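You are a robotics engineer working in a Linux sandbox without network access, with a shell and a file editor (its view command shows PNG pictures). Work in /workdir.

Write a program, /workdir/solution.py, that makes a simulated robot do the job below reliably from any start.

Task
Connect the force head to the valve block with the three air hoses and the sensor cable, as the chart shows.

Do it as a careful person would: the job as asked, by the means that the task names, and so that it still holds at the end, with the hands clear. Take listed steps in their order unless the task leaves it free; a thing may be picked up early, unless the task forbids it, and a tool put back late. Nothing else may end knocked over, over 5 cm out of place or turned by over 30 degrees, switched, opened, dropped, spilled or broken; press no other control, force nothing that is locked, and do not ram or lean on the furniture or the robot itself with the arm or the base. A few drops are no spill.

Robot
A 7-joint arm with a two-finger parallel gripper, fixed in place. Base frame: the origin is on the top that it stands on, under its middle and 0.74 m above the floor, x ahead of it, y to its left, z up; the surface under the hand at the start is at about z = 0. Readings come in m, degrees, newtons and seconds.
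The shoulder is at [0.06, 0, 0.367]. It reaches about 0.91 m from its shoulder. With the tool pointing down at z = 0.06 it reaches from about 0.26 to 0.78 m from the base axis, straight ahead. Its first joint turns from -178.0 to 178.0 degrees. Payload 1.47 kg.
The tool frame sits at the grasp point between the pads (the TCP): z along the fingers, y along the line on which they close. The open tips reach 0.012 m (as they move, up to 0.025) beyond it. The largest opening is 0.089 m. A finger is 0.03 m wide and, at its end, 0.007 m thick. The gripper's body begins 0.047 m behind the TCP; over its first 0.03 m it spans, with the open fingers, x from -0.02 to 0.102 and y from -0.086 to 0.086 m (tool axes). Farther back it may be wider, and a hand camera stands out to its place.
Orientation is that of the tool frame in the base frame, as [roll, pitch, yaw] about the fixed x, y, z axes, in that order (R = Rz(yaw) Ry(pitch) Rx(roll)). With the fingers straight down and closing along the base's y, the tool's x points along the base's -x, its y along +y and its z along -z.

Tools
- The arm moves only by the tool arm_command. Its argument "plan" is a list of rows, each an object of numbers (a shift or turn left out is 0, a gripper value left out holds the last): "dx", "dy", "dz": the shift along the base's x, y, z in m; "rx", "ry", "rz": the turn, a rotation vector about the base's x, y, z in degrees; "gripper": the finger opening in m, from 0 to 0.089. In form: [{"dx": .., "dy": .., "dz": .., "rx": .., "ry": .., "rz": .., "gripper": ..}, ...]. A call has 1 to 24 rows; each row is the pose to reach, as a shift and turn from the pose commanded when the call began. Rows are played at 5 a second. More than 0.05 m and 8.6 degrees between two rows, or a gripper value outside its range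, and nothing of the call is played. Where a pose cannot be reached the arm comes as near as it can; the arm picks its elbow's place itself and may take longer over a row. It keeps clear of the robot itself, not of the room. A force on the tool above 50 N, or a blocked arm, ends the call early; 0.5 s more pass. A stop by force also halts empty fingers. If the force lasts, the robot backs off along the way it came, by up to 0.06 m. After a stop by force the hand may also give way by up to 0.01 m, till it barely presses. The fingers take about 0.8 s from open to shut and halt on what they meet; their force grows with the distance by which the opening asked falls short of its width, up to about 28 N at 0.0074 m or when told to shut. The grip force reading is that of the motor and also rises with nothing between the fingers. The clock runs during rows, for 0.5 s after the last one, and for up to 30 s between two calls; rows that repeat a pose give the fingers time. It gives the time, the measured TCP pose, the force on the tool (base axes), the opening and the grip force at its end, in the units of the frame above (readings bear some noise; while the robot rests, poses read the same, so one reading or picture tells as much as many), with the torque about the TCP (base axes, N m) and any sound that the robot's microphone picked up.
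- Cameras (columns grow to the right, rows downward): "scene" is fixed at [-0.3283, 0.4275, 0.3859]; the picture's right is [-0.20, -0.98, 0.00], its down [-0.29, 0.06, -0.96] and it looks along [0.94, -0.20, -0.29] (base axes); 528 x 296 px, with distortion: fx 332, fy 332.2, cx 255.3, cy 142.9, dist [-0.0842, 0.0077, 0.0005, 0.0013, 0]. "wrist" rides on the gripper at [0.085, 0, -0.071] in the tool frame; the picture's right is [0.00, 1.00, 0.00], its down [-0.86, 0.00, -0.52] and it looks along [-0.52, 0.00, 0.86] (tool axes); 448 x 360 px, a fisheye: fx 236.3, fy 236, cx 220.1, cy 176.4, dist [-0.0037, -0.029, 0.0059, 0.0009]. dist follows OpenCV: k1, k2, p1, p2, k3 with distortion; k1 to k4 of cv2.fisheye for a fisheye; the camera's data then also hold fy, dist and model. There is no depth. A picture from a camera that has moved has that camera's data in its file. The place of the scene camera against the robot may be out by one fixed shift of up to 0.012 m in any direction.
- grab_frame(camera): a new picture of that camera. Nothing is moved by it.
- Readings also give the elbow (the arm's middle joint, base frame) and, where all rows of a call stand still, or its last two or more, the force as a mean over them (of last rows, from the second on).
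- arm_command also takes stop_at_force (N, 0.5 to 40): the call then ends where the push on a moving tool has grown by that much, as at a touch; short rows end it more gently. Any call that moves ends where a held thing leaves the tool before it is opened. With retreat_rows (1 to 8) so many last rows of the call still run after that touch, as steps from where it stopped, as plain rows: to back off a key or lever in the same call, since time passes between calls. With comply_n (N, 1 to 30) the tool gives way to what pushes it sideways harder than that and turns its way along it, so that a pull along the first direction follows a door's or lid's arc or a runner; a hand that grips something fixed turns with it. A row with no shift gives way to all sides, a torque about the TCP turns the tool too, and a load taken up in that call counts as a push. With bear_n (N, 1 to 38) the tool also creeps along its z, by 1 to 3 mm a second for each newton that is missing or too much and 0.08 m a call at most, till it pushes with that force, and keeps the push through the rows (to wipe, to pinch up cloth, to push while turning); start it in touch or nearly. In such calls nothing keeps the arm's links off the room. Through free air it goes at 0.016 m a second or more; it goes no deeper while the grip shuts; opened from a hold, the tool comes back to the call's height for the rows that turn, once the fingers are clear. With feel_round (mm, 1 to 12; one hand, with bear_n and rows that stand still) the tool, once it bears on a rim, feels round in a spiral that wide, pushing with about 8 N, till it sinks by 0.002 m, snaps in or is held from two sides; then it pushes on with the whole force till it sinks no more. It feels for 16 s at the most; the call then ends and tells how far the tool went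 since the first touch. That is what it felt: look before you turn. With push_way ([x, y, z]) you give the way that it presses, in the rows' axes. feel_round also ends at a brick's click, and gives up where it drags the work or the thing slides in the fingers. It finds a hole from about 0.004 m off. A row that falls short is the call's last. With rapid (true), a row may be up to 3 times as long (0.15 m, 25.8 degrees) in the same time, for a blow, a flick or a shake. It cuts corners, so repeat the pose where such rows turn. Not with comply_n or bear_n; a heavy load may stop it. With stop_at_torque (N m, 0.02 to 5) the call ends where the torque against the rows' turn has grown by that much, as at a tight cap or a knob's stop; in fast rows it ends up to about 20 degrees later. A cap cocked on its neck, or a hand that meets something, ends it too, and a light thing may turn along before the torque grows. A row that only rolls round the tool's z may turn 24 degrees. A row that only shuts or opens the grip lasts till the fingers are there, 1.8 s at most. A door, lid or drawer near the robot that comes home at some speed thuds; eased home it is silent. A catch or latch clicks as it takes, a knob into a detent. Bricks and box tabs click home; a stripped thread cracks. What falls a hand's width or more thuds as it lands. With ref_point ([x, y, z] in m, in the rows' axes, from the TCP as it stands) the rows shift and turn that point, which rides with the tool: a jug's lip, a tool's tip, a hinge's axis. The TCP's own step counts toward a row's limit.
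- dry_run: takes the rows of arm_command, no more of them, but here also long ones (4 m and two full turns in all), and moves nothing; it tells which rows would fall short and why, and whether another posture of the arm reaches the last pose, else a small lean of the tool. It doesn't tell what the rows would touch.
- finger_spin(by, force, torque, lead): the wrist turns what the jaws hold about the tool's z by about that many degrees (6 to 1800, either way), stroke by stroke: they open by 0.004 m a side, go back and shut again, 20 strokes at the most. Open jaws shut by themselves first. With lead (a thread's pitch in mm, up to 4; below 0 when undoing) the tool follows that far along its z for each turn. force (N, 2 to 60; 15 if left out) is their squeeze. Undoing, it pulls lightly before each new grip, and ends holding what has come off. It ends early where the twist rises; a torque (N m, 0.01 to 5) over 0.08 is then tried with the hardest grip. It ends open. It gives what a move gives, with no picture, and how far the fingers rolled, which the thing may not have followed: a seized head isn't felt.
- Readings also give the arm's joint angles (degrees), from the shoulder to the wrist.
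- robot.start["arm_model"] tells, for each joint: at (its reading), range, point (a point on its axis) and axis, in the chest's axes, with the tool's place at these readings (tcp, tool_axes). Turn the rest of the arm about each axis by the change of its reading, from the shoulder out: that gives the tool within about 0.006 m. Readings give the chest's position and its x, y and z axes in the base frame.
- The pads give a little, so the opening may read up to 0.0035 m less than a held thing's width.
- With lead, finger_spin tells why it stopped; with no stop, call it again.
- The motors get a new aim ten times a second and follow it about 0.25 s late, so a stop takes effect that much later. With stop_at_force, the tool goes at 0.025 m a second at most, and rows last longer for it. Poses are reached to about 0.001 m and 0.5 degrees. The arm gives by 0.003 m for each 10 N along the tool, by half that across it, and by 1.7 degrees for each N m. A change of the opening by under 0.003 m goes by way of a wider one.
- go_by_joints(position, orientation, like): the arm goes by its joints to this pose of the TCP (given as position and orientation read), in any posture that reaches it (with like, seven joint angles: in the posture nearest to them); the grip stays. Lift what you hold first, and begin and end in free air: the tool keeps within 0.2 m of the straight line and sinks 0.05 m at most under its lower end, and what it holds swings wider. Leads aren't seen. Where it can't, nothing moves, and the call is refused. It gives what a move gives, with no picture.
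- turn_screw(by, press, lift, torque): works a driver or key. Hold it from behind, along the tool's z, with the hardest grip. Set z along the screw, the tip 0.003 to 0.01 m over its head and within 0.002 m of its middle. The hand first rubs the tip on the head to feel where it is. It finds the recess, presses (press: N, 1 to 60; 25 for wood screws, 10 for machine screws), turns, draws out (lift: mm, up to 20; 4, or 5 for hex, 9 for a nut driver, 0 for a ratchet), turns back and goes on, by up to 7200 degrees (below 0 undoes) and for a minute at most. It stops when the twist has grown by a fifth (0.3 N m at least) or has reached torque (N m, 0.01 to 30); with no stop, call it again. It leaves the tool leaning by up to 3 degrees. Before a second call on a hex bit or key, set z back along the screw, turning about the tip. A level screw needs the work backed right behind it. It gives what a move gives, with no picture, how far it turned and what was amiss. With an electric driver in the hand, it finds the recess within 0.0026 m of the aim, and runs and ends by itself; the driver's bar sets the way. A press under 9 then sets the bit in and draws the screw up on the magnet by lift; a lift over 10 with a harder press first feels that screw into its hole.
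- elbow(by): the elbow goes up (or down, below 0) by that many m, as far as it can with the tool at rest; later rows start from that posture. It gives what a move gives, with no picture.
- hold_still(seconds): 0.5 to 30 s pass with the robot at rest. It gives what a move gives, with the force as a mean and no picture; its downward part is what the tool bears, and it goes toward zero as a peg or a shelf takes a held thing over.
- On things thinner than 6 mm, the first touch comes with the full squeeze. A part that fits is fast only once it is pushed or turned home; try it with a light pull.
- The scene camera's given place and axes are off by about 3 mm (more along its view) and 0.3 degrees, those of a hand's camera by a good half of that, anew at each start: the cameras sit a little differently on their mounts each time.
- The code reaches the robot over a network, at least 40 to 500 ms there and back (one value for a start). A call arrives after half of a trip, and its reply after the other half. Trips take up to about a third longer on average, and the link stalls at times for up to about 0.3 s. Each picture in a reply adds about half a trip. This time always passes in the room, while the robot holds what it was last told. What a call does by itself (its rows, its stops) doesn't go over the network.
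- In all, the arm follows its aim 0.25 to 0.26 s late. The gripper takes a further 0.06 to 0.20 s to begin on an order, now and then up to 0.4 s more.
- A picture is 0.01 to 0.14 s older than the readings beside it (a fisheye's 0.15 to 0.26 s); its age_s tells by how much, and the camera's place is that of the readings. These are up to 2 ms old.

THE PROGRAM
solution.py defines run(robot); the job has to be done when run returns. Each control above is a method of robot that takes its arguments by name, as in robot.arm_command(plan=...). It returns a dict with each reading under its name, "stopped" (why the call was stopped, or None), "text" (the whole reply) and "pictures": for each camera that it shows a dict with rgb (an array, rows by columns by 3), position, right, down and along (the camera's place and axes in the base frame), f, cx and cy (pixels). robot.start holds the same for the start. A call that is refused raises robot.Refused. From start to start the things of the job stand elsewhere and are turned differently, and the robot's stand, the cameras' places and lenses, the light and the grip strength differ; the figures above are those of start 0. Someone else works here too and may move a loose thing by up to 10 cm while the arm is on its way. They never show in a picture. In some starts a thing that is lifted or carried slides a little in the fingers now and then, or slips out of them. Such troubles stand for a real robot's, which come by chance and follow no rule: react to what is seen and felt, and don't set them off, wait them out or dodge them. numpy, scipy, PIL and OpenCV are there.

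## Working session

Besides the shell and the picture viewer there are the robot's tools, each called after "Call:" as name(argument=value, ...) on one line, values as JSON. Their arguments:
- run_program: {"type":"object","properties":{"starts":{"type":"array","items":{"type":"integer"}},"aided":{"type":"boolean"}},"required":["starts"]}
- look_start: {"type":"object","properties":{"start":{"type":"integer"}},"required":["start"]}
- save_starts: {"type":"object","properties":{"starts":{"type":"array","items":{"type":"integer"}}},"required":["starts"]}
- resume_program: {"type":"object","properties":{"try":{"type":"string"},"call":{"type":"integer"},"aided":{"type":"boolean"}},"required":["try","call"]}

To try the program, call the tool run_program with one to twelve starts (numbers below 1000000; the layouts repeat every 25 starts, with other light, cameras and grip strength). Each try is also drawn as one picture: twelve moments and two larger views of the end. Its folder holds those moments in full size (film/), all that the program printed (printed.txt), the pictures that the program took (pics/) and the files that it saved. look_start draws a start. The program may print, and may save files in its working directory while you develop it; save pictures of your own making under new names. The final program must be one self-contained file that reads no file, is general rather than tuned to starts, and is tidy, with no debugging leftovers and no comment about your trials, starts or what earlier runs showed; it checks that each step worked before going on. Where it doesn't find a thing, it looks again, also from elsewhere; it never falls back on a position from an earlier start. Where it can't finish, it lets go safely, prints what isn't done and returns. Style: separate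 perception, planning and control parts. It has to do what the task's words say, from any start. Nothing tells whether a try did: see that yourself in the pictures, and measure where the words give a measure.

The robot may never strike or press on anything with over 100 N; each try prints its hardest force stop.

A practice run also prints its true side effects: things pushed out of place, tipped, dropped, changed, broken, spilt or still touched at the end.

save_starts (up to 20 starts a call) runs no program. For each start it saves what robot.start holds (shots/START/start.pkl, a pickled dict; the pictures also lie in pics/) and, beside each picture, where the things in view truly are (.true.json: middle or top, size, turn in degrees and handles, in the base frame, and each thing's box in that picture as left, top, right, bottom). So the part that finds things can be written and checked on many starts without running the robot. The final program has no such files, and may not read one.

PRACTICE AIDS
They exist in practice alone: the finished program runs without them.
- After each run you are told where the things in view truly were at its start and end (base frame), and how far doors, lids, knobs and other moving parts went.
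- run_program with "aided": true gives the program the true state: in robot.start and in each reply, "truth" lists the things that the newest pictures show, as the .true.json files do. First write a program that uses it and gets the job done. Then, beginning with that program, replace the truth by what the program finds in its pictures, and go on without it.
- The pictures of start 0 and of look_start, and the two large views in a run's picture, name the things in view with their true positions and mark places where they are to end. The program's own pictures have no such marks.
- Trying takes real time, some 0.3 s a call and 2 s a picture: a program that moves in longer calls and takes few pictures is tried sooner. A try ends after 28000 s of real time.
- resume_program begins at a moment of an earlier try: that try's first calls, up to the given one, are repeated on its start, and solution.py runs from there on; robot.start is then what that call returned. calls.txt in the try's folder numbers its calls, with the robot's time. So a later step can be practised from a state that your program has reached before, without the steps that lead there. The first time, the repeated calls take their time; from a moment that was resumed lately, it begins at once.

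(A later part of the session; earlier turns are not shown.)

Call:
run_program(starts=[848,825,826,827,828,829,830,831,832,833,834,835])

```text
start 848: the program ran to its end; ended at 526 s after 246 calls; force stops 0; side effects: none; picture: runs/057_start848/film.png
truly, at the start (base frame, m): red air hose middle [0.403, 0.367, 0.004]; red coupling middle [0.661, 0.365, 0.007], turned 86.0 degrees; red coupling middle [0.145, 0.368, 0.007], turned 85.0 degrees; blue air hose middle [0.547, 0.218, 0.004]; blue coupling middle [0.798, 0.169, 0.007], turned 83.0 degrees; blue coupling middle [0.303, 0.299, 0.007], turned 63.0 degrees; yellow sensor cable middle [0.47, 0.204, 0.003]; yellow connector middle [0.723, 0.154, 0.007], turned 76.0 degrees; yellow connector middle [0.217, 0.255, 0.007], turned 78.0 degrees; black air hose middle [0.581, 0.274, 0.005]; black coupling middle [0.83, 0.301, 0.007], turned 76.0 degrees; black coupling middle [0.368, 0.147, 0.008], turned -132.0 degrees
truly, at the end (base frame, m): red air hose middle [0.477, 0.242, 0.028]; red coupling middle [0.589, 0.117, 0.055], turned -24.0 degrees; red coupling middle [0.361, 0.117, 0.055], turned 50.0 degrees; blue air hose middle [0.496, 0.216, 0.034]; blue coupling middle [0.673, 0.117, 0.055], turned 179.0 degrees; blue coupling middle [0.319, 0.117, 0.055], turned 67.0 degrees; yellow sensor cable middle [0.469, 0.249, 0.03]; yellow connector middle [0.546, 0.117, 0.055], turned 44.0 degrees; yellow connector middle [0.403, 0.117, 0.055], turned 47.0 degrees; black air hose middle [0.454, 0.215, 0.03]; black coupling middle [0.631, 0.117, 0.055], turned -167.0 degrees; black coupling middle [0.278, 0.117, 0.055], turned 54.0 degrees
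Done: all four leads are connected as the chart shows.

start 825: the program ran to its end; ended at 498 s after 245 calls; force stops 0; side effects: none; picture: runs/057_start825/film.png
truly, at the start (base frame, m): red air hose middle [0.57, 0.325, 0.004]; red coupling middle [0.828, 0.304, 0.007], turned 82.0 degrees; red coupling middle [0.313, 0.345, 0.007], turned 81.0 degrees; blue air hose middle [0.453, 0.208, 0.005]; blue coupling middle [0.705, 0.161, 0.007], turned 84.0 degrees; blue coupling middle [0.206, 0.279, 0.007], turned 75.0 degrees; yellow sensor cable middle [0.565, 0.246, 0.004]; yellow connector middle [0.307, 0.239, 0.008], turned -176.0 degrees; black air hose middle [0.421, 0.212, 0.004]; black coupling middle [0.164, 0.195, 0.007], turned 84.0 degrees
truly, at the end (base frame, m): red air hose middle [0.475, 0.242, 0.028]; red coupling middle [0.589, 0.117, 0.055], turned -50.0 degrees; red coupling middle [0.361, 0.117, 0.055], turned 75.0 degrees; blue air hose middle [0.496, 0.215, 0.031]; blue coupling middle [0.673, 0.117, 0.055], turned 179.0 degrees; blue coupling middle [0.319, 0.117, 0.055], turned 68.0 degrees; yellow sensor cable middle [0.472, 0.249, 0.029]; yellow connector middle [0.547, 0.117, 0.055], turned 89.0 degrees; yellow connector middle [0.403, 0.118, 0.055], turned -87.0 degrees; black air hose middle [0.453, 0.217, 0.033]; black coupling middle [0.63, 0.118, 0.055], turned 176.0 degrees; black coupling middle [0.277, 0.117, 0.055], turned 97.0 degrees
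Done: all four leads are connected as the chart shows.

start 826: the program ran to its end; ended at 531 s after 228 calls; force stops 0; side effects: none; picture: runs/057_start826/film.png
truly, at the start (base frame, m): red air hose middle [0.466, 0.37, 0.004]; red coupling middle [0.724, 0.383, 0.007], turned 89.0 degrees; red coupling middle [0.208, 0.358, 0.007], turned 88.0 degrees; blue air hose middle [0.447, 0.301, 0.004]; blue coupling middle [0.705, 0.308, 0.007], turned 88.0 degrees; blue coupling middle [0.189, 0.293, 0.007], turned 87.0 degrees; yellow sensor cable middle [0.558, 0.234, 0.003]; yellow connector middle [0.815, 0.216, 0.007], turned 84.0 degrees; yellow connector middle [0.301, 0.252, 0.007], turned 84.0 degrees; black air hose middle [0.412, 0.183, 0.004]; black coupling middle [0.668, 0.213, 0.007], turned 92.0 degrees; black coupling middle [0.156, 0.153, 0.007], turned 92.0 degrees
truly, at the end (base frame, m): red air hose middle [0.475, 0.243, 0.032]; red coupling middle [0.589, 0.117, 0.055], turned 104.0 degrees; red coupling middle [0.361, 0.117, 0.055], turned 52.0 degrees; blue air hose middle [0.496, 0.218, 0.044]; blue coupling middle [0.673, 0.117, 0.055], turned 85.0 degrees; blue coupling middle [0.319, 0.117, 0.055], turned 114.0 degrees; yellow sensor cable middle [0.482, 0.248, 0.027]; yellow connector middle [0.547, 0.117, 0.055], turned 134.0 degrees; yellow connector middle [0.403, 0.117, 0.055], turned 50.0 degrees; black air hose middle [0.454, 0.216, 0.033]; black coupling middle [0.631, 0.117, 0.055], turned 2.0 degrees; black coupling middle [0.277, 0.117, 0.055], turned 59.0 degrees
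Done: all four leads are connected as the chart shows.

start 827: the program ran to its end; ended at 653 s after 272 calls; force stops 0; side effects: none; picture: runs/057_start827/film.png
truly, at the start (base frame, m): red air hose middle [0.556, 0.331, 0.004]; red coupling middle [0.813, 0.306, 0.007], turned 82.0 degrees; red coupling middle [0.299, 0.352, 0.007], turned 88.0 degrees; blue air hose middle [0.535, 0.322, 0.005]; blue coupling middle [0.791, 0.353, 0.007], turned 104.0 degrees; blue coupling middle [0.279, 0.299, 0.007], turned 83.0 degrees; yellow sensor cable middle [0.406, 0.247, 0.003]; yellow connector middle [0.664, 0.242, 0.007], turned 87.0 degrees; yellow connector middle [0.148, 0.254, 0.007], turned 87.0 degrees; black air hose middle [0.499, 0.191, 0.004]; black coupling middle [0.753, 0.235, 0.007], turned 96.0 degrees; black coupling middle [0.245, 0.147, 0.007], turned 95.0 degrees
truly, at the end (base frame, m): red air hose middle [0.476, 0.242, 0.029]; red coupling middle [0.589, 0.117, 0.055], turned 164.0 degrees; red coupling middle [0.361, 0.117, 0.055], turned 117.0 degrees; blue air hose middle [0.493, 0.218, 0.038]; blue coupling middle [0.672, 0.118, 0.055], turned 161.0 degrees; blue coupling middle [0.319, 0.117, 0.055], turned 124.0 degrees; yellow sensor cable middle [0.477, 0.245, 0.024]; yellow connector middle [0.547, 0.117, 0.055], turned -99.0 degrees; yellow connector middle [0.403, 0.117, 0.055], turned 133.0 degrees; black air hose middle [0.452, 0.216, 0.037]; black coupling middle [0.63, 0.117, 0.055], turned -178.0 degrees; black coupling middle [0.277, 0.117, 0.055], turned -163.0 degrees
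Done: all four leads are connected as the chart shows.

start 828: the program ran to its end; ended at 638 s after 290 calls; force stops 0; side effects: none; picture: runs/057_start828/film.png
truly, at the start (base frame, m): red air hose middle [0.41, 0.352, 0.005]; red coupling middle [0.668, 0.355, 0.008], turned 178.0 degrees; red coupling middle [0.152, 0.342, 0.007], turned 87.0 degrees; blue air hose middle [0.516, 0.338, 0.004]; blue coupling middle [0.262, 0.296, 0.007], turned 94.0 degrees; yellow sensor cable middle [0.595, 0.202, 0.003]; yellow connector middle [0.85, 0.239, 0.007], turned 96.0 degrees; yellow connector middle [0.339, 0.166, 0.007], turned 97.0 degrees; black air hose middle [0.564, 0.272, 0.004]; black coupling middle [0.816, 0.325, 0.007], turned 98.0 degrees; black coupling middle [0.311, 0.219, 0.007], turned 98.0 degrees
truly, at the end (base frame, m): red air hose middle [0.474, 0.243, 0.033]; red coupling middle [0.589, 0.118, 0.055], turned -48.0 degrees; red coupling middle [0.361, 0.117, 0.055], turned 95.0 degrees; blue air hose middle [0.496, 0.219, 0.046]; blue coupling middle [0.673, 0.118, 0.055], turned 139.0 degrees; blue coupling middle [0.319, 0.117, 0.055], turned 40.0 degrees; yellow sensor cable middle [0.474, 0.248, 0.025]; yellow connector middle [0.547, 0.117, 0.055], turned -179.0 degrees; yellow connector middle [0.403, 0.117, 0.055], turned 153.0 degrees; black air hose middle [0.453, 0.218, 0.037]; black coupling middle [0.63, 0.117, 0.055], turned -162.0 degrees; black coupling middle [0.277, 0.117, 0.055], turned 94.0 degrees
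Trouble with the red lead's plug on the far block: the plug did not come to lie between the fingers.
Done: all four leads are connected as the chart shows.

start 829: the program ran to its end; ended at 665 s after 283 calls; force stops 0; side effects: none; picture: runs/057_start829/film.png
truly, at the start (base frame, m): red air hose middle [0.415, 0.362, 0.004]; red coupling middle [0.672, 0.353, 0.007], turned 84.0 degrees; red coupling middle [0.157, 0.371, 0.007], turned 84.0 degrees; blue air hose middle [0.567, 0.208, 0.005]; blue coupling middle [0.313, 0.161, 0.008], turned -168.0 degrees; yellow sensor cable middle [0.385, 0.191, 0.003]; yellow connector middle [0.637, 0.135, 0.007], turned 77.0 degrees; yellow connector middle [0.134, 0.247, 0.007], turned 81.0 degrees; black air hose middle [0.489, 0.233, 0.004]; black coupling middle [0.746, 0.255, 0.007], turned 88.0 degrees; black coupling middle [0.232, 0.207, 0.008], turned -173.0 degrees
truly, at the end (base frame, m): red air hose middle [0.467, 0.243, 0.034]; red coupling middle [0.589, 0.117, 0.055], turned -30.0 degrees; red coupling middle [0.361, 0.117, 0.055], turned 39.0 degrees; blue air hose middle [0.488, 0.218, 0.046]; blue coupling middle [0.673, 0.117, 0.055], turned 0.0 degrees; blue coupling middle [0.319, 0.117, 0.055], turned 51.0 degrees; yellow sensor cable middle [0.462, 0.244, 0.029]; yellow connector middle [0.547, 0.117, 0.055], turned 180.0 degrees; yellow connector middle [0.403, 0.117, 0.055], turned 103.0 degrees; black air hose middle [0.463, 0.216, 0.037]; black coupling middle [0.63, 0.117, 0.055], turned 82.0 degrees; black coupling middle [0.278, 0.117, 0.055], turned 70.0 degrees
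Done: all four leads are connected as the chart shows.

start 830: the program ran to its end; ended at 656 s after 295 calls; force stops 0; side effects: none; picture: runs/057_start830/film.png
truly, at the start (base frame, m): red air hose middle [0.381, 0.225, 0.004]; red coupling middle [0.639, 0.233, 0.007], turned 90.0 degrees; red coupling middle [0.123, 0.223, 0.007], turned 84.0 degrees; blue air hose middle [0.562, 0.321, 0.004]; blue coupling middle [0.82, 0.323, 0.007], turned 87.0 degrees; blue coupling middle [0.304, 0.318, 0.007], turned 86.0 degrees; yellow sensor cable middle [0.509, 0.148, 0.003]; yellow connector middle [0.767, 0.134, 0.007], turned 85.0 degrees; yellow connector middle [0.251, 0.162, 0.007], turned 85.0 degrees; black air hose middle [0.592, 0.204, 0.004]; black coupling middle [0.847, 0.236, 0.007], turned 89.0 degrees; black coupling middle [0.336, 0.171, 0.007], turned 90.0 degrees
truly, at the end (base frame, m): red air hose middle [0.478, 0.241, 0.026]; red coupling middle [0.589, 0.117, 0.055], turned -76.0 degrees; red coupling middle [0.361, 0.117, 0.055], turned 62.0 degrees; blue air hose middle [0.489, 0.219, 0.039]; blue coupling middle [0.672, 0.117, 0.055], turned -177.0 degrees; blue coupling middle [0.319, 0.117, 0.055], turned 64.0 degrees; yellow sensor cable middle [0.486, 0.249, 0.035]; yellow connector middle [0.547, 0.117, 0.055], turned 1.0 degrees; yellow connector middle [0.403, 0.117, 0.055], turned 1.0 degrees; black air hose middle [0.461, 0.216, 0.036]; black coupling middle [0.631, 0.117, 0.055], turned -179.0 degrees; black coupling middle [0.278, 0.117, 0.055], turned 178.0 degrees
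Done: all four leads are connected as the chart shows.

start 831: the program ran to its end; ended at 547 s after 257 calls; force stops 0; side effects: none; picture: runs/057_start831/film.png
truly, at the start (base frame, m): red air hose middle [0.441, 0.364, 0.004]; red coupling middle [0.698, 0.345, 0.007], turned 82.0 degrees; red coupling middle [0.184, 0.384, 0.007], turned 81.0 degrees; blue air hose middle [0.465, 0.287, 0.004]; blue coupling middle [0.722, 0.304, 0.007], turned 90.0 degrees; blue coupling middle [0.207, 0.268, 0.007], turned 89.0 degrees; yellow sensor cable middle [0.469, 0.145, 0.003]; yellow connector middle [0.726, 0.129, 0.007], turned 85.0 degrees; yellow connector middle [0.211, 0.162, 0.007], turned 85.0 degrees; black air hose middle [0.566, 0.241, 0.004]; black coupling middle [0.821, 0.281, 0.007], turned 95.0 degrees; black coupling middle [0.311, 0.202, 0.007], turned 94.0 degrees
truly, at the end (base frame, m): red air hose middle [0.475, 0.243, 0.033]; red coupling middle [0.589, 0.117, 0.055], turned 164.0 degrees; red coupling middle [0.361, 0.117, 0.055], turned 154.0 degrees; blue air hose middle [0.496, 0.217, 0.035]; blue coupling middle [0.673, 0.117, 0.055], turned 93.0 degrees; blue coupling middle [0.319, 0.117, 0.055], turned 99.0 degrees; yellow sensor cable middle [0.475, 0.249, 0.028]; yellow connector middle [0.547, 0.117, 0.055], turned 176.0 degrees; yellow connector middle [0.403, 0.117, 0.055], turned 27.0 degrees; black air hose middle [0.453, 0.216, 0.031]; black coupling middle [0.63, 0.117, 0.055], turned 179.0 degrees; black coupling middle [0.277, 0.117, 0.055], turned 42.0 degrees
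Done: all four leads are connected as the chart shows.

start 832: the program ran to its end; ended at 619 s after 272 calls; force stops 0; side effects: none; picture: runs/057_start832/film.png
truly, at the start (base frame, m): red air hose middle [0.547, 0.315, 0.004]; red coupling middle [0.804, 0.285, 0.007], turned 80.0 degrees; red coupling middle [0.291, 0.345, 0.007], turned 79.0 degrees; blue air hose middle [0.541, 0.2, 0.005]; blue coupling middle [0.797, 0.217, 0.007], turned 85.0 degrees; blue coupling middle [0.287, 0.157, 0.008], turned -167.0 degrees; yellow sensor cable middle [0.385, 0.197, 0.003]; yellow connector middle [0.636, 0.153, 0.007], turned 94.0 degrees; yellow connector middle [0.133, 0.247, 0.007], turned 83.0 degrees; black air hose middle [0.458, 0.243, 0.004]; black coupling middle [0.715, 0.23, 0.007], turned 83.0 degrees; black coupling middle [0.201, 0.264, 0.007], turned 79.0 degrees
truly, at the end (base frame, m): red air hose middle [0.477, 0.242, 0.032]; red coupling middle [0.589, 0.117, 0.055], turned 171.0 degrees; red coupling middle [0.361, 0.117, 0.055], turned 113.0 degrees; blue air hose middle [0.492, 0.215, 0.029]; blue coupling middle [0.672, 0.117, 0.055], turned -175.0 degrees; blue coupling middle [0.319, 0.117, 0.055], turned 94.0 degrees; yellow sensor cable middle [0.498, 0.226, 0.031]; yellow connector middle [0.547, 0.117, 0.055], turned -118.0 degrees; yellow connector middle [0.403, 0.117, 0.055], turned -179.0 degrees; black air hose middle [0.456, 0.214, 0.026]; black coupling middle [0.63, 0.117, 0.055], turned -46.0 degrees; black coupling middle [0.277, 0.117, 0.055], turned 72.0 degrees
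Done: all four leads are connected as the chart shows.

start 833: the program ran to its end; ended at 815 s after 343 calls; force stops 0; side effects: none; picture: runs/057_start833/film.png
truly, at the start (base frame, m): red air hose middle [0.365, 0.435, 0.004]; red coupling middle [0.571, 0.59, 0.007], turned 123.0 degrees; red coupling middle [0.159, 0.28, 0.007], turned 123.0 degrees; blue air hose middle [0.399, 0.383, 0.004]; blue coupling middle [0.613, 0.527, 0.008], turned 42.0 degrees; blue coupling middle [0.187, 0.236, 0.007], turned 115.0 degrees; yellow sensor cable middle [0.415, 0.263, 0.003]; yellow connector middle [0.552, 0.481, 0.013], turned 106.0 degrees; yellow connector middle [0.28, 0.043, 0.007], turned 146.0 degrees; black air hose middle [0.45, 0.296, 0.005]; black coupling middle [0.635, 0.476, 0.007], turned 124.0 degrees; black coupling middle [0.267, 0.115, 0.007], turned 140.0 degrees
truly, at the end (base frame, m): red air hose middle [0.376, 0.295, 0.033]; red coupling middle [0.546, 0.287, 0.055], turned -124.0 degrees; red coupling middle [0.385, 0.126, 0.055], turned 96.0 degrees; blue air hose middle [0.409, 0.294, 0.045]; blue coupling middle [0.605, 0.346, 0.055], turned -77.0 degrees; blue coupling middle [0.355, 0.097, 0.055], turned 73.0 degrees; yellow sensor cable middle [0.382, 0.303, 0.026]; yellow connector middle [0.516, 0.257, 0.055], turned 45.0 degrees; yellow connector middle [0.414, 0.156, 0.055], turned 46.0 degrees; black air hose middle [0.379, 0.262, 0.037]; black coupling middle [0.575, 0.317, 0.055], turned -132.0 degrees; black coupling middle [0.325, 0.067, 0.055], turned 124.0 degrees
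Done: all four leads are connected as the chart shows.

start 834: the program ran to its end; ended at 601 s after 248 calls; force stops 0; side effects: none; picture: runs/057_start834/film.png
truly, at the start (base frame, m): red air hose middle [0.544, 0.314, 0.004]; red coupling middle [0.801, 0.295, 0.007], turned 82.0 degrees; red coupling middle [0.288, 0.346, 0.007], turned 76.0 degrees; blue air hose middle [0.474, 0.328, 0.005]; blue coupling middle [0.731, 0.339, 0.007], turned 81.0 degrees; blue coupling middle [0.216, 0.312, 0.007], turned 82.0 degrees; yellow sensor cable middle [0.577, 0.189, 0.003]; yellow connector middle [0.831, 0.233, 0.007], turned 98.0 degrees; yellow connector middle [0.323, 0.146, 0.007], turned 98.0 degrees; black air hose middle [0.419, 0.2, 0.004]; black coupling middle [0.677, 0.217, 0.007], turned 89.0 degrees; black coupling middle [0.162, 0.183, 0.007], turned 89.0 degrees
truly, at the end (base frame, m): red air hose middle [0.477, 0.243, 0.035]; red coupling middle [0.589, 0.117, 0.055], turned -177.0 degrees; red coupling middle [0.361, 0.117, 0.055], turned 55.0 degrees; blue air hose middle [0.494, 0.219, 0.042]; blue coupling middle [0.673, 0.118, 0.054], turned -88.0 degrees; blue coupling middle [0.319, 0.117, 0.055], turned 137.0 degrees; yellow sensor cable middle [0.482, 0.248, 0.028]; yellow connector middle [0.547, 0.117, 0.055], turned 179.0 degrees; yellow connector middle [0.403, 0.117, 0.055], turned 131.0 degrees; black air hose middle [0.453, 0.217, 0.033]; black coupling middle [0.63, 0.117, 0.055], turned -178.0 degrees; black coupling middle [0.277, 0.117, 0.055], turned 116.0 degrees
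Done: all four leads are connected as the chart shows.

start 835: the program ran to its end; ended at 739 s after 331 calls; force stops 0; side effects: none; picture: runs/057_start835/film.png
truly, at the start (base frame, m): red air hose middle [0.557, 0.308, 0.004]; red coupling middle [0.815, 0.325, 0.007], turned 90.0 degrees; red coupling middle [0.3, 0.292, 0.007], turned 89.0 degrees; blue air hose middle [0.382, 0.239, 0.004]; blue coupling middle [0.639, 0.228, 0.008], turned 174.0 degrees; blue coupling middle [0.124, 0.239, 0.007], turned 85.0 degrees; yellow sensor cable middle [0.552, 0.228, 0.003]; yellow connector middle [0.804, 0.284, 0.007], turned 97.0 degrees; yellow connector middle [0.3, 0.174, 0.007], turned 95.0 degrees; black air hose middle [0.415, 0.131, 0.004]; black coupling middle [0.672, 0.152, 0.007], turned 90.0 degrees; black coupling middle [0.157, 0.11, 0.007], turned 90.0 degrees
truly, at the end (base frame, m): red air hose middle [0.473, 0.244, 0.033]; red coupling middle [0.589, 0.117, 0.055], turned 180.0 degrees; red coupling middle [0.361, 0.117, 0.055], turned 179.0 degrees; blue air hose middle [0.492, 0.219, 0.036]; blue coupling middle [0.672, 0.118, 0.055], turned -178.0 degrees; blue coupling middle [0.319, 0.117, 0.055], turned 179.0 degrees; yellow sensor cable middle [0.5, 0.24, 0.032]; yellow connector middle [0.547, 0.117, 0.055], turned -180.0 degrees; yellow connector middle [0.403, 0.117, 0.055], turned 180.0 degrees; black air hose middle [0.453, 0.219, 0.035]; black coupling middle [0.63, 0.117, 0.055], turned -179.0 degrees; black coupling middle [0.277, 0.117, 0.055], turned 179.0 degrees
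Done: all four leads are connected as the chart shows.
```

Call:
run_program(starts=[836,837,838,839,840,841,842,843,844,845,846,847])

```text
start 836: the program ran to its end; ended at 629 s after 288 calls; force stops 0; side effects: none; picture: runs/058_start836/film.png
truly, at the start (base frame, m): red air hose middle [0.457, 0.361, 0.005]; red coupling middle [0.626, 0.556, 0.007], turned 132.0 degrees; red coupling middle [0.277, 0.178, 0.007], turned -21.0 degrees; blue air hose middle [0.42, 0.363, 0.004]; blue coupling middle [0.639, 0.499, 0.007], turned 121.0 degrees; blue coupling middle [0.207, 0.219, 0.007], turned 127.0 degrees; yellow sensor cable middle [0.546, 0.305, 0.003]; yellow connector middle [0.729, 0.488, 0.007], turned 133.0 degrees; yellow connector middle [0.364, 0.124, 0.007], turned 133.0 degrees; black air hose middle [0.41, 0.266, 0.006]; black coupling middle [0.54, 0.487, 0.009], turned -115.0 degrees; black coupling middle [0.256, 0.059, 0.007], turned 137.0 degrees
truly, at the end (base frame, m): red air hose middle [0.38, 0.299, 0.034]; red coupling middle [0.546, 0.287, 0.055], turned -133.0 degrees; red coupling middle [0.385, 0.126, 0.055], turned 86.0 degrees; blue air hose middle [0.409, 0.294, 0.046]; blue coupling middle [0.605, 0.346, 0.055], turned -131.0 degrees; blue coupling middle [0.355, 0.097, 0.055], turned 85.0 degrees; yellow sensor cable middle [0.382, 0.305, 0.024]; yellow connector middle [0.516, 0.257, 0.055], turned -143.0 degrees; yellow connector middle [0.414, 0.156, 0.055], turned 146.0 degrees; black air hose middle [0.38, 0.262, 0.037]; black coupling middle [0.575, 0.317, 0.055], turned -136.0 degrees; black coupling middle [0.325, 0.067, 0.055], turned -135.0 degrees
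Done: all four leads are connected as the chart shows.

start 837: the program ran to its end; ended at 601 s after 260 calls; force stops 0; side effects: none; picture: runs/058_start837/film.png
truly, at the start (base frame, m): red air hose middle [0.364, 0.275, 0.005]; red coupling middle [0.617, 0.223, 0.007], turned -102.0 degrees; red coupling middle [0.113, 0.334, 0.007], turned 78.0 degrees; blue air hose middle [0.398, 0.294, 0.004]; blue coupling middle [0.653, 0.317, 0.007], turned 83.0 degrees; blue coupling middle [0.144, 0.248, 0.007], turned 91.0 degrees; yellow sensor cable middle [0.526, 0.154, 0.003]; yellow connector middle [0.784, 0.169, 0.007], turned 91.0 degrees; yellow connector middle [0.269, 0.14, 0.007], turned 91.0 degrees; black air hose middle [0.509, 0.264, 0.006]; black coupling middle [0.258, 0.206, 0.007], turned 105.0 degrees
truly, at the end (base frame, m): red air hose middle [0.476, 0.244, 0.035]; red coupling middle [0.589, 0.117, 0.055], turned -180.0 degrees; red coupling middle [0.361, 0.117, 0.055], turned 180.0 degrees; blue air hose middle [0.496, 0.218, 0.048]; blue coupling middle [0.672, 0.117, 0.055], turned 3.0 degrees; blue coupling middle [0.319, 0.117, 0.055], turned -1.0 degrees; yellow sensor cable middle [0.482, 0.247, 0.028]; yellow connector middle [0.547, 0.117, 0.055], turned -180.0 degrees; yellow connector middle [0.403, 0.117, 0.055], turned -179.0 degrees; black air hose middle [0.452, 0.219, 0.042]; black coupling middle [0.63, 0.118, 0.055], turned 170.0 degrees; black coupling middle [0.277, 0.117, 0.055], turned 83.0 degrees
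Done: all four leads are connected as the chart shows.

start 838: the program ran to its end; ended at 743 s after 335 calls; force stops 0; side effects: none; picture: runs/058_start838/film.png
truly, at the start (base frame, m): red air hose middle [0.404, 0.287, 0.006]; red coupling middle [0.655, 0.345, 0.007], turned 84.0 degrees; red coupling middle [0.16, 0.206, 0.008], turned -159.0 degrees; blue air hose middle [0.395, 0.278, 0.005]; blue coupling middle [0.624, 0.371, 0.008], turned -55.0 degrees; blue coupling middle [0.146, 0.292, 0.007], turned 74.0 degrees; yellow sensor cable middle [0.581, 0.151, 0.003]; yellow connector middle [0.837, 0.119, 0.007], turned 86.0 degrees; yellow connector middle [0.326, 0.181, 0.007], turned 88.0 degrees; black air hose middle [0.492, 0.154, 0.005]; black coupling middle [0.746, 0.191, 0.007], turned 114.0 degrees; black coupling middle [0.235, 0.161, 0.007], turned 76.0 degrees
truly, at the end (base frame, m): red air hose middle [0.474, 0.242, 0.034]; red coupling middle [0.589, 0.117, 0.055], turned 1.0 degrees; red coupling middle [0.361, 0.117, 0.055], turned 1.0 degrees; blue air hose middle [0.496, 0.219, 0.046]; blue coupling middle [0.673, 0.117, 0.055], turned 3.0 degrees; blue coupling middle [0.319, 0.117, 0.055], turned -155.0 degrees; yellow sensor cable middle [0.482, 0.248, 0.027]; yellow connector middle [0.547, 0.117, 0.055], turned 130.0 degrees; yellow connector middle [0.403, 0.117, 0.055], turned 25.0 degrees; black air hose middle [0.453, 0.217, 0.034]; black coupling middle [0.63, 0.117, 0.055], turned 174.0 degrees; black coupling middle [0.277, 0.117, 0.055], turned 106.0 degrees
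Trouble with the red lead's plug on the near block: the fingers came down on something.
Done: all four leads are connected as the chart shows.

start 839: the program ran to its end; ended at 700 s after 318 calls; force stops 0; side effects: none; picture: runs/058_start839/film.png
truly, at the start (base frame, m): red air hose middle [0.398, 0.332, 0.004]; red coupling middle [0.654, 0.37, 0.007], turned 95.0 degrees; red coupling middle [0.143, 0.294, 0.007], turned 94.0 degrees; blue air hose middle [0.353, 0.191, 0.005]; blue coupling middle [0.606, 0.142, 0.008], turned 164.0 degrees; blue coupling middle [0.097, 0.229, 0.007], turned 72.0 degrees; yellow sensor cable middle [0.563, 0.166, 0.003]; yellow connector middle [0.821, 0.182, 0.007], turned 94.0 degrees; yellow connector middle [0.306, 0.147, 0.007], turned 94.0 degrees; black air hose middle [0.556, 0.282, 0.004]; black coupling middle [0.814, 0.277, 0.007], turned 85.0 degrees; black coupling middle [0.298, 0.286, 0.007], turned 85.0 degrees
truly, at the end (base frame, m): red air hose middle [0.474, 0.244, 0.035]; red coupling middle [0.589, 0.117, 0.055], turned 174.0 degrees; red coupling middle [0.361, 0.117, 0.055], turned 80.0 degrees; blue air hose middle [0.495, 0.215, 0.035]; blue coupling middle [0.672, 0.118, 0.055], turned 2.0 degrees; blue coupling middle [0.319, 0.117, 0.055], turned -1.0 degrees; yellow sensor cable middle [0.47, 0.244, 0.034]; yellow connector middle [0.547, 0.117, 0.055], turned -180.0 degrees; yellow connector middle [0.403, 0.117, 0.055], turned -179.0 degrees; black air hose middle [0.453, 0.217, 0.035]; black coupling middle [0.63, 0.117, 0.055], turned 170.0 degrees; black coupling middle [0.277, 0.117, 0.055], turned 54.0 degrees
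Trouble with the black lead's plug on the near block: a move was stopped: stopped in row 9: the held thing left the tool; the commanded pose is now the measured one.
Done: all four leads are connected as the chart shows.

start 840: the program ran to its end; ended at 696 s after 301 calls; force stops 0; side effects: none; picture: runs/058_start840/film.png
truly, at the start (base frame, m): red air hose middle [0.404, 0.309, 0.004]; red coupling middle [0.654, 0.37, 0.007], turned 102.0 degrees; red coupling middle [0.153, 0.248, 0.007], turned 101.0 degrees; blue air hose middle [0.556, 0.263, 0.007]; blue coupling middle [0.806, 0.311, 0.007], turned 79.0 degrees; blue coupling middle [0.32, 0.162, 0.008], turned -151.0 degrees; yellow sensor cable middle [0.58, 0.265, 0.003]; yellow connector middle [0.836, 0.251, 0.007], turned 87.0 degrees; yellow connector middle [0.325, 0.248, 0.007], turned 103.0 degrees; black air hose middle [0.567, 0.219, 0.004]; black coupling middle [0.825, 0.223, 0.007], turned 88.0 degrees; black coupling middle [0.31, 0.23, 0.007], turned 80.0 degrees
truly, at the end (base frame, m): red air hose middle [0.474, 0.242, 0.031]; red coupling middle [0.589, 0.117, 0.055], turned -179.0 degrees; red coupling middle [0.361, 0.117, 0.055], turned 67.0 degrees; blue air hose middle [0.496, 0.217, 0.032]; blue coupling middle [0.673, 0.117, 0.055], turned -179.0 degrees; blue coupling middle [0.319, 0.117, 0.055], turned 178.0 degrees; yellow sensor cable middle [0.469, 0.249, 0.029]; yellow connector middle [0.547, 0.117, 0.055], turned 167.0 degrees; yellow connector middle [0.403, 0.117, 0.055], turned 164.0 degrees; black air hose middle [0.454, 0.217, 0.034]; black coupling middle [0.63, 0.117, 0.055], turned -52.0 degrees; black coupling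 middle [0.277, 0.117, 0.055], turned 63.0 degrees
Trouble with the yellow lead's plug on the near block: a move was stopped: stopped in row 7: the held thing left the tool; the commanded pose is now the measured one.
Trouble with the yellow lead's plug on the near block: the lead slipped out.
Done: all four leads are connected as the chart shows.

start 841: the program ran to its end; ended at 615 s after 266 calls; force stops 0; side effects: none; picture: runs/058_start841/film.png
truly, at the start (base frame, m): red air hose middle [0.389, 0.326, 0.004]; red coupling middle [0.647, 0.332, 0.007], turned 88.0 degrees; red coupling middle [0.131, 0.32, 0.007], turned 87.0 degrees; blue air hose middle [0.519, 0.278, 0.004]; blue coupling middle [0.776, 0.251, 0.007], turned 81.0 degrees; blue coupling middle [0.262, 0.303, 0.007], turned 79.0 degrees; yellow sensor cable middle [0.547, 0.168, 0.003]; yellow connector middle [0.805, 0.173, 0.007], turned 89.0 degrees; yellow connector middle [0.289, 0.164, 0.007], turned 89.0 degrees; black air hose middle [0.492, 0.212, 0.004]; black coupling middle [0.75, 0.205, 0.007], turned 84.0 degrees; black coupling middle [0.234, 0.221, 0.007], turned 84.0 degrees
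truly, at the end (base frame, m): red air hose middle [0.475, 0.242, 0.028]; red coupling middle [0.589, 0.117, 0.055], turned -179.0 degrees; red coupling middle [0.361, 0.117, 0.055], turned 70.0 degrees; blue air hose middle [0.496, 0.218, 0.041]; blue coupling middle [0.673, 0.117, 0.055], turned 130.0 degrees; blue coupling middle [0.319, 0.117, 0.055], turned 56.0 degrees; yellow sensor cable middle [0.479, 0.247, 0.025]; yellow connector middle [0.547, 0.117, 0.055], turned 1.0 degrees; yellow connector middle [0.403, 0.117, 0.055], turned 0.0 degrees; black air hose middle [0.454, 0.216, 0.031]; black coupling middle [0.631, 0.117, 0.055], turned -55.0 degrees; black coupling middle [0.277, 0.117, 0.055], turned 49.0 degrees
Trouble with the blue lead's plug on the far block: a move was stopped: stopped in row 8: the held thing left the tool; the commanded pose is now the measured one.
Done: all four leads are connected as the chart shows.

start 842: the program ran to its end; ended at 816 s after 334 calls; force stops 0; side effects: none; picture: runs/058_start842/film.png
truly, at the start (base frame, m): red air hose middle [0.387, 0.227, 0.004]; red coupling middle [0.645, 0.227, 0.007], turned 88.0 degrees; red coupling middle [0.129, 0.225, 0.007], turned 89.0 degrees; blue air hose middle [0.552, 0.297, 0.004]; blue coupling middle [0.297, 0.271, 0.007], turned 82.0 degrees; yellow sensor cable middle [0.575, 0.183, 0.003]; yellow connector middle [0.32, 0.147, 0.007], turned 98.0 degrees; black air hose middle [0.488, 0.199, 0.005]; black coupling middle [0.237, 0.156, 0.007], turned 105.0 degrees
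truly, at the end (base frame, m): red air hose middle [0.476, 0.241, 0.027]; red coupling middle [0.589, 0.117, 0.055], turned -177.0 degrees; red coupling middle [0.361, 0.117, 0.055], turned 57.0 degrees; blue air hose middle [0.497, 0.218, 0.041]; blue coupling middle [0.673, 0.117, 0.055], turned 2.0 degrees; blue coupling middle [0.319, 0.117, 0.055], turned 61.0 degrees; yellow sensor cable middle [0.466, 0.25, 0.036]; yellow connector middle [0.547, 0.117, 0.055], turned 86.0 degrees; yellow connector middle [0.403, 0.117, 0.055], turned 0.0 degrees; black air hose middle [0.454, 0.216, 0.032]; black coupling middle [0.631, 0.117, 0.055], turned 9.0 degrees; black coupling middle [0.277, 0.117, 0.055], turned 81.0 degrees
Trouble with the red lead's plug on the near block: the fingers came down on something.
Trouble with the yellow lead's plug on the near block: it cannot be taken where it was seen.
Done: all four leads are connected as the chart shows.

start 843: the program ran to its end; ended at 889 s after 435 calls; force stops 0; side effects: none; picture: runs/058_start843/film.png
truly, at the start (base frame, m): red air hose middle [0.4, 0.282, 0.005]; red coupling middle [0.654, 0.24, 0.008], turned 171.0 degrees; red coupling middle [0.144, 0.318, 0.007], turned 77.0 degrees; blue air hose middle [0.441, 0.333, 0.004]; blue coupling middle [0.698, 0.308, 0.007], turned 81.0 degrees; blue coupling middle [0.184, 0.357, 0.007], turned 80.0 degrees; yellow sensor cable middle [0.581, 0.238, 0.006]; yellow connector middle [0.821, 0.251, 0.007], turned 81.0 degrees; yellow connector middle [0.443, 0.082, 0.012], turned -7.0 degrees; black air hose middle [0.427, 0.185, 0.004]; black coupling middle [0.681, 0.143, 0.007], turned 73.0 degrees; black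 coupling middle [0.172, 0.229, 0.007], turned 74.0 degrees
truly, at the end (base frame, m): red air hose middle [0.476, 0.242, 0.031]; red coupling middle [0.589, 0.117, 0.055], turned -179.0 degrees; red coupling middle [0.361, 0.117, 0.055], turned 86.0 degrees; blue air hose middle [0.496, 0.218, 0.04]; blue coupling middle [0.673, 0.117, 0.055], turned -19.0 degrees; blue coupling middle [0.319, 0.117, 0.055], turned 32.0 degrees; yellow sensor cable middle [0.47, 0.248, 0.028]; yellow connector middle [0.547, 0.117, 0.055], turned 1.0 degrees; yellow connector middle [0.403, 0.117, 0.055], turned 0.0 degrees; black air hose middle [0.457, 0.216, 0.035]; black coupling middle [0.63, 0.117, 0.055], turned 2.0 degrees; black coupling middle [0.277, 0.117, 0.055], turned 1.0 degrees
Trouble with the yellow lead's plug on the near block: the fingers came down on something.
Trouble with the yellow lead's plug on the near block: the plug did not go into its socket.
Done: all four leads are connected as the chart shows.

start 844: the program ran to its end; ended at 713 s after 287 calls; force stops 0; side effects: none; picture: runs/058_start844/film.png
truly, at the start (base frame, m): red air hose middle [0.4, 0.324, 0.004]; red coupling middle [0.654, 0.283, 0.007], turned 62.0 degrees; red coupling middle [0.145, 0.366, 0.007], turned 76.0 degrees; blue air hose middle [0.386, 0.275, 0.005]; blue coupling middle [0.639, 0.316, 0.008], turned -164.0 degrees; blue coupling middle [0.128, 0.268, 0.007], turned 75.0 degrees; yellow sensor cable middle [0.559, 0.236, 0.003]; yellow connector middle [0.809, 0.301, 0.007], turned 98.0 degrees; yellow connector middle [0.309, 0.177, 0.007], turned 99.0 degrees; black air hose middle [0.516, 0.243, 0.005]; black coupling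 middle [0.773, 0.242, 0.007], turned 93.0 degrees; black coupling middle [0.258, 0.236, 0.007], turned 85.0 degrees
truly, at the end (base frame, m): red air hose middle [0.474, 0.243, 0.035]; red coupling middle [0.589, 0.117, 0.055], turned 4.0 degrees; red coupling middle [0.361, 0.117, 0.055], turned 94.0 degrees; blue air hose middle [0.496, 0.217, 0.034]; blue coupling middle [0.673, 0.117, 0.055], turned -180.0 degrees; blue coupling middle [0.319, 0.117, 0.055], turned 178.0 degrees; yellow sensor cable middle [0.484, 0.248, 0.026]; yellow connector middle [0.547, 0.117, 0.055], turned 68.0 degrees; yellow connector middle [0.403, 0.117, 0.055], turned 67.0 degrees; black air hose middle [0.453, 0.218, 0.036]; black coupling middle [0.63, 0.118, 0.055], turned 177.0 degrees; black coupling middle [0.277, 0.117, 0.055], turned 67.0 degrees
Trouble with the black lead's plug on the far block: a move was stopped: stopped in row 15: the held thing left the tool; the commanded pose is now the measured one.
Done: all four leads are connected as the chart shows.

start 845: the program ran to its end; ended at 552 s after 265 calls; force stops 0; side effects: none; picture: runs/058_start845/film.png
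truly, at the start (base frame, m): red air hose middle [0.384, 0.244, 0.004]; red coupling middle [0.642, 0.246, 0.007], turned 84.0 degrees; red coupling middle [0.126, 0.245, 0.007], turned 83.0 degrees; blue air hose middle [0.455, 0.31, 0.004]; blue coupling middle [0.711, 0.283, 0.007], turned 81.0 degrees; blue coupling middle [0.198, 0.336, 0.007], turned 79.0 degrees; yellow sensor cable middle [0.555, 0.225, 0.003]; yellow connector middle [0.813, 0.227, 0.007], turned 87.0 degrees; yellow connector middle [0.297, 0.218, 0.007], turned 89.0 degrees; black air hose middle [0.564, 0.173, 0.004]; black coupling middle [0.822, 0.184, 0.007], turned 88.0 degrees; black coupling middle [0.306, 0.162, 0.007], turned 88.0 degrees
truly, at the end (base frame, m): red air hose middle [0.474, 0.243, 0.031]; red coupling middle [0.589, 0.117, 0.055], turned 169.0 degrees; red coupling middle [0.361, 0.117, 0.055], turned 106.0 degrees; blue air hose middle [0.496, 0.218, 0.043]; blue coupling middle [0.673, 0.117, 0.055], turned -23.0 degrees; blue coupling middle [0.319, 0.117, 0.055], turned 88.0 degrees; yellow sensor cable middle [0.485, 0.248, 0.027]; yellow connector middle [0.547, 0.117, 0.055], turned 118.0 degrees; yellow connector middle [0.403, 0.118, 0.055], turned 8.0 degrees; black air hose middle [0.453, 0.216, 0.032]; black coupling middle [0.631, 0.117, 0.055], turned 173.0 degrees; black coupling middle [0.277, 0.117, 0.055], turned 99.0 degrees
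Done: all four leads are connected as the chart shows.

start 846: the program ran to its end; ended at 639 s after 294 calls; force stops 0; side effects: none; picture: runs/058_start846/film.png
truly, at the start (base frame, m): red air hose middle [0.47, 0.361, 0.004]; red coupling middle [0.728, 0.355, 0.007], turned 85.0 degrees; red coupling middle [0.212, 0.367, 0.007], turned 84.0 degrees; blue air hose middle [0.565, 0.295, 0.004]; blue coupling middle [0.822, 0.281, 0.007], turned 84.0 degrees; blue coupling middle [0.307, 0.307, 0.007], turned 82.0 degrees; yellow sensor cable middle [0.546, 0.161, 0.003]; yellow connector middle [0.803, 0.172, 0.007], turned 89.0 degrees; yellow connector middle [0.288, 0.155, 0.007], turned 91.0 degrees; black air hose middle [0.463, 0.19, 0.005]; black coupling middle [0.716, 0.141, 0.008], turned 165.0 degrees; black coupling middle [0.207, 0.228, 0.007], turned 75.0 degrees
truly, at the end (base frame, m): red air hose middle [0.476, 0.243, 0.034]; red coupling middle [0.589, 0.118, 0.055], turned 10.0 degrees; red coupling middle [0.361, 0.117, 0.055], turned 50.0 degrees; blue air hose middle [0.498, 0.217, 0.037]; blue coupling middle [0.673, 0.117, 0.055], turned 87.0 degrees; blue coupling middle [0.319, 0.117, 0.055], turned 45.0 degrees; yellow sensor cable middle [0.474, 0.249, 0.029]; yellow connector middle [0.547, 0.118, 0.055], turned 9.0 degrees; yellow connector middle [0.403, 0.117, 0.055], turned 0.0 degrees; black air hose middle [0.457, 0.217, 0.031]; black coupling middle [0.63, 0.117, 0.055], turned -179.0 degrees; black coupling middle [0.278, 0.118, 0.055], turned 155.0 degrees
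Trouble with the yellow lead's plug on the far block: the lead caught on something.
Done: all four leads are connected as the chart shows.

start 847: the program ran to its end; ended at 537 s after 266 calls; force stops 1, the hardest at 50 N; side effects: none; picture: runs/058_start847/film.png
truly, at the start (base frame, m): red air hose middle [0.448, 0.357, 0.004]; red coupling middle [0.705, 0.371, 0.007], turned 88.0 degrees; red coupling middle [0.19, 0.342, 0.007], turned 88.0 degrees; blue air hose middle [0.522, 0.311, 0.004]; blue coupling middle [0.779, 0.289, 0.007], turned 80.0 degrees; blue coupling middle [0.265, 0.329, 0.007], turned 82.0 degrees; yellow sensor cable middle [0.513, 0.199, 0.003]; yellow connector middle [0.763, 0.145, 0.007], turned 85.0 degrees; yellow connector middle [0.262, 0.254, 0.007], turned 86.0 degrees; black air hose middle [0.551, 0.205, 0.005]; black coupling middle [0.808, 0.215, 0.007], turned 74.0 degrees; black coupling middle [0.294, 0.194, 0.007], turned 81.0 degrees
truly, at the end (base frame, m): red air hose middle [0.477, 0.241, 0.027]; red coupling middle [0.589, 0.118, 0.055], turned -152.0 degrees; red coupling middle [0.361, 0.117, 0.055], turned 45.0 degrees; blue air hose middle [0.496, 0.219, 0.045]; blue coupling middle [0.673, 0.117, 0.055], turned 118.0 degrees; blue coupling middle [0.319, 0.117, 0.055], turned 136.0 degrees; yellow sensor cable middle [0.472, 0.248, 0.03]; yellow connector middle [0.547, 0.117, 0.055], turned 180.0 degrees; yellow connector middle [0.403, 0.117, 0.055], turned 45.0 degrees; black air hose middle [0.453, 0.219, 0.04]; black coupling middle [0.63, 0.118, 0.055], turned 161.0 degrees; black coupling middle [0.277, 0.117, 0.055], turned 138.0 degrees
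Trouble with the blue lead's plug on the far block: the fingers did not close on it alone.
Done: all four leads are connected as the chart shows.
```

View /workdir/runs/057_start848/film.png

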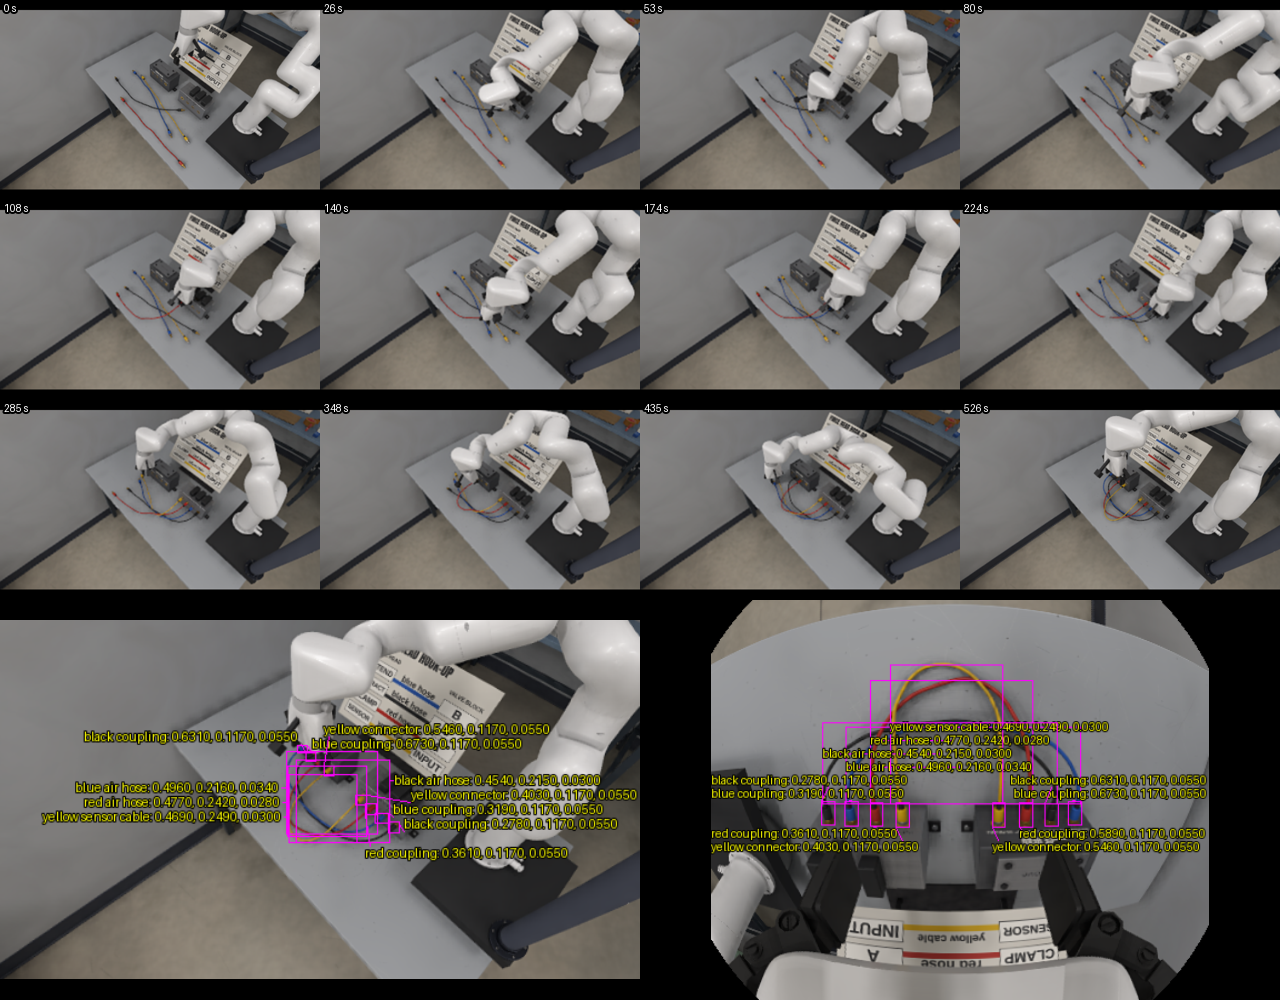

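```bash
cd /workdir && ls runs/058_start847 | head -20 && cat runs/058_start847/printed.txt && grep -n -i "stop" runs/058_start847/calls.txt | head -40; wc -l runs/058_start847/calls.txt; sed -n 1,5p runs/058_start847/calls.txt | cut -c1-300
```

```text
calls.txt
film
film.png
pics
printed.txt
solution.py
Trouble with the blue lead's plug on the far block: the fingers did not close on it alone.
Done: all four leads are connected as the chart shows.
266 runs/058_start847/calls.txt
1 5.1 s arm_command
2 8.7 s arm_command
3 9.4 s go_by_joints
4 11.8 s arm_command
5 11.9 s grab_frame
```

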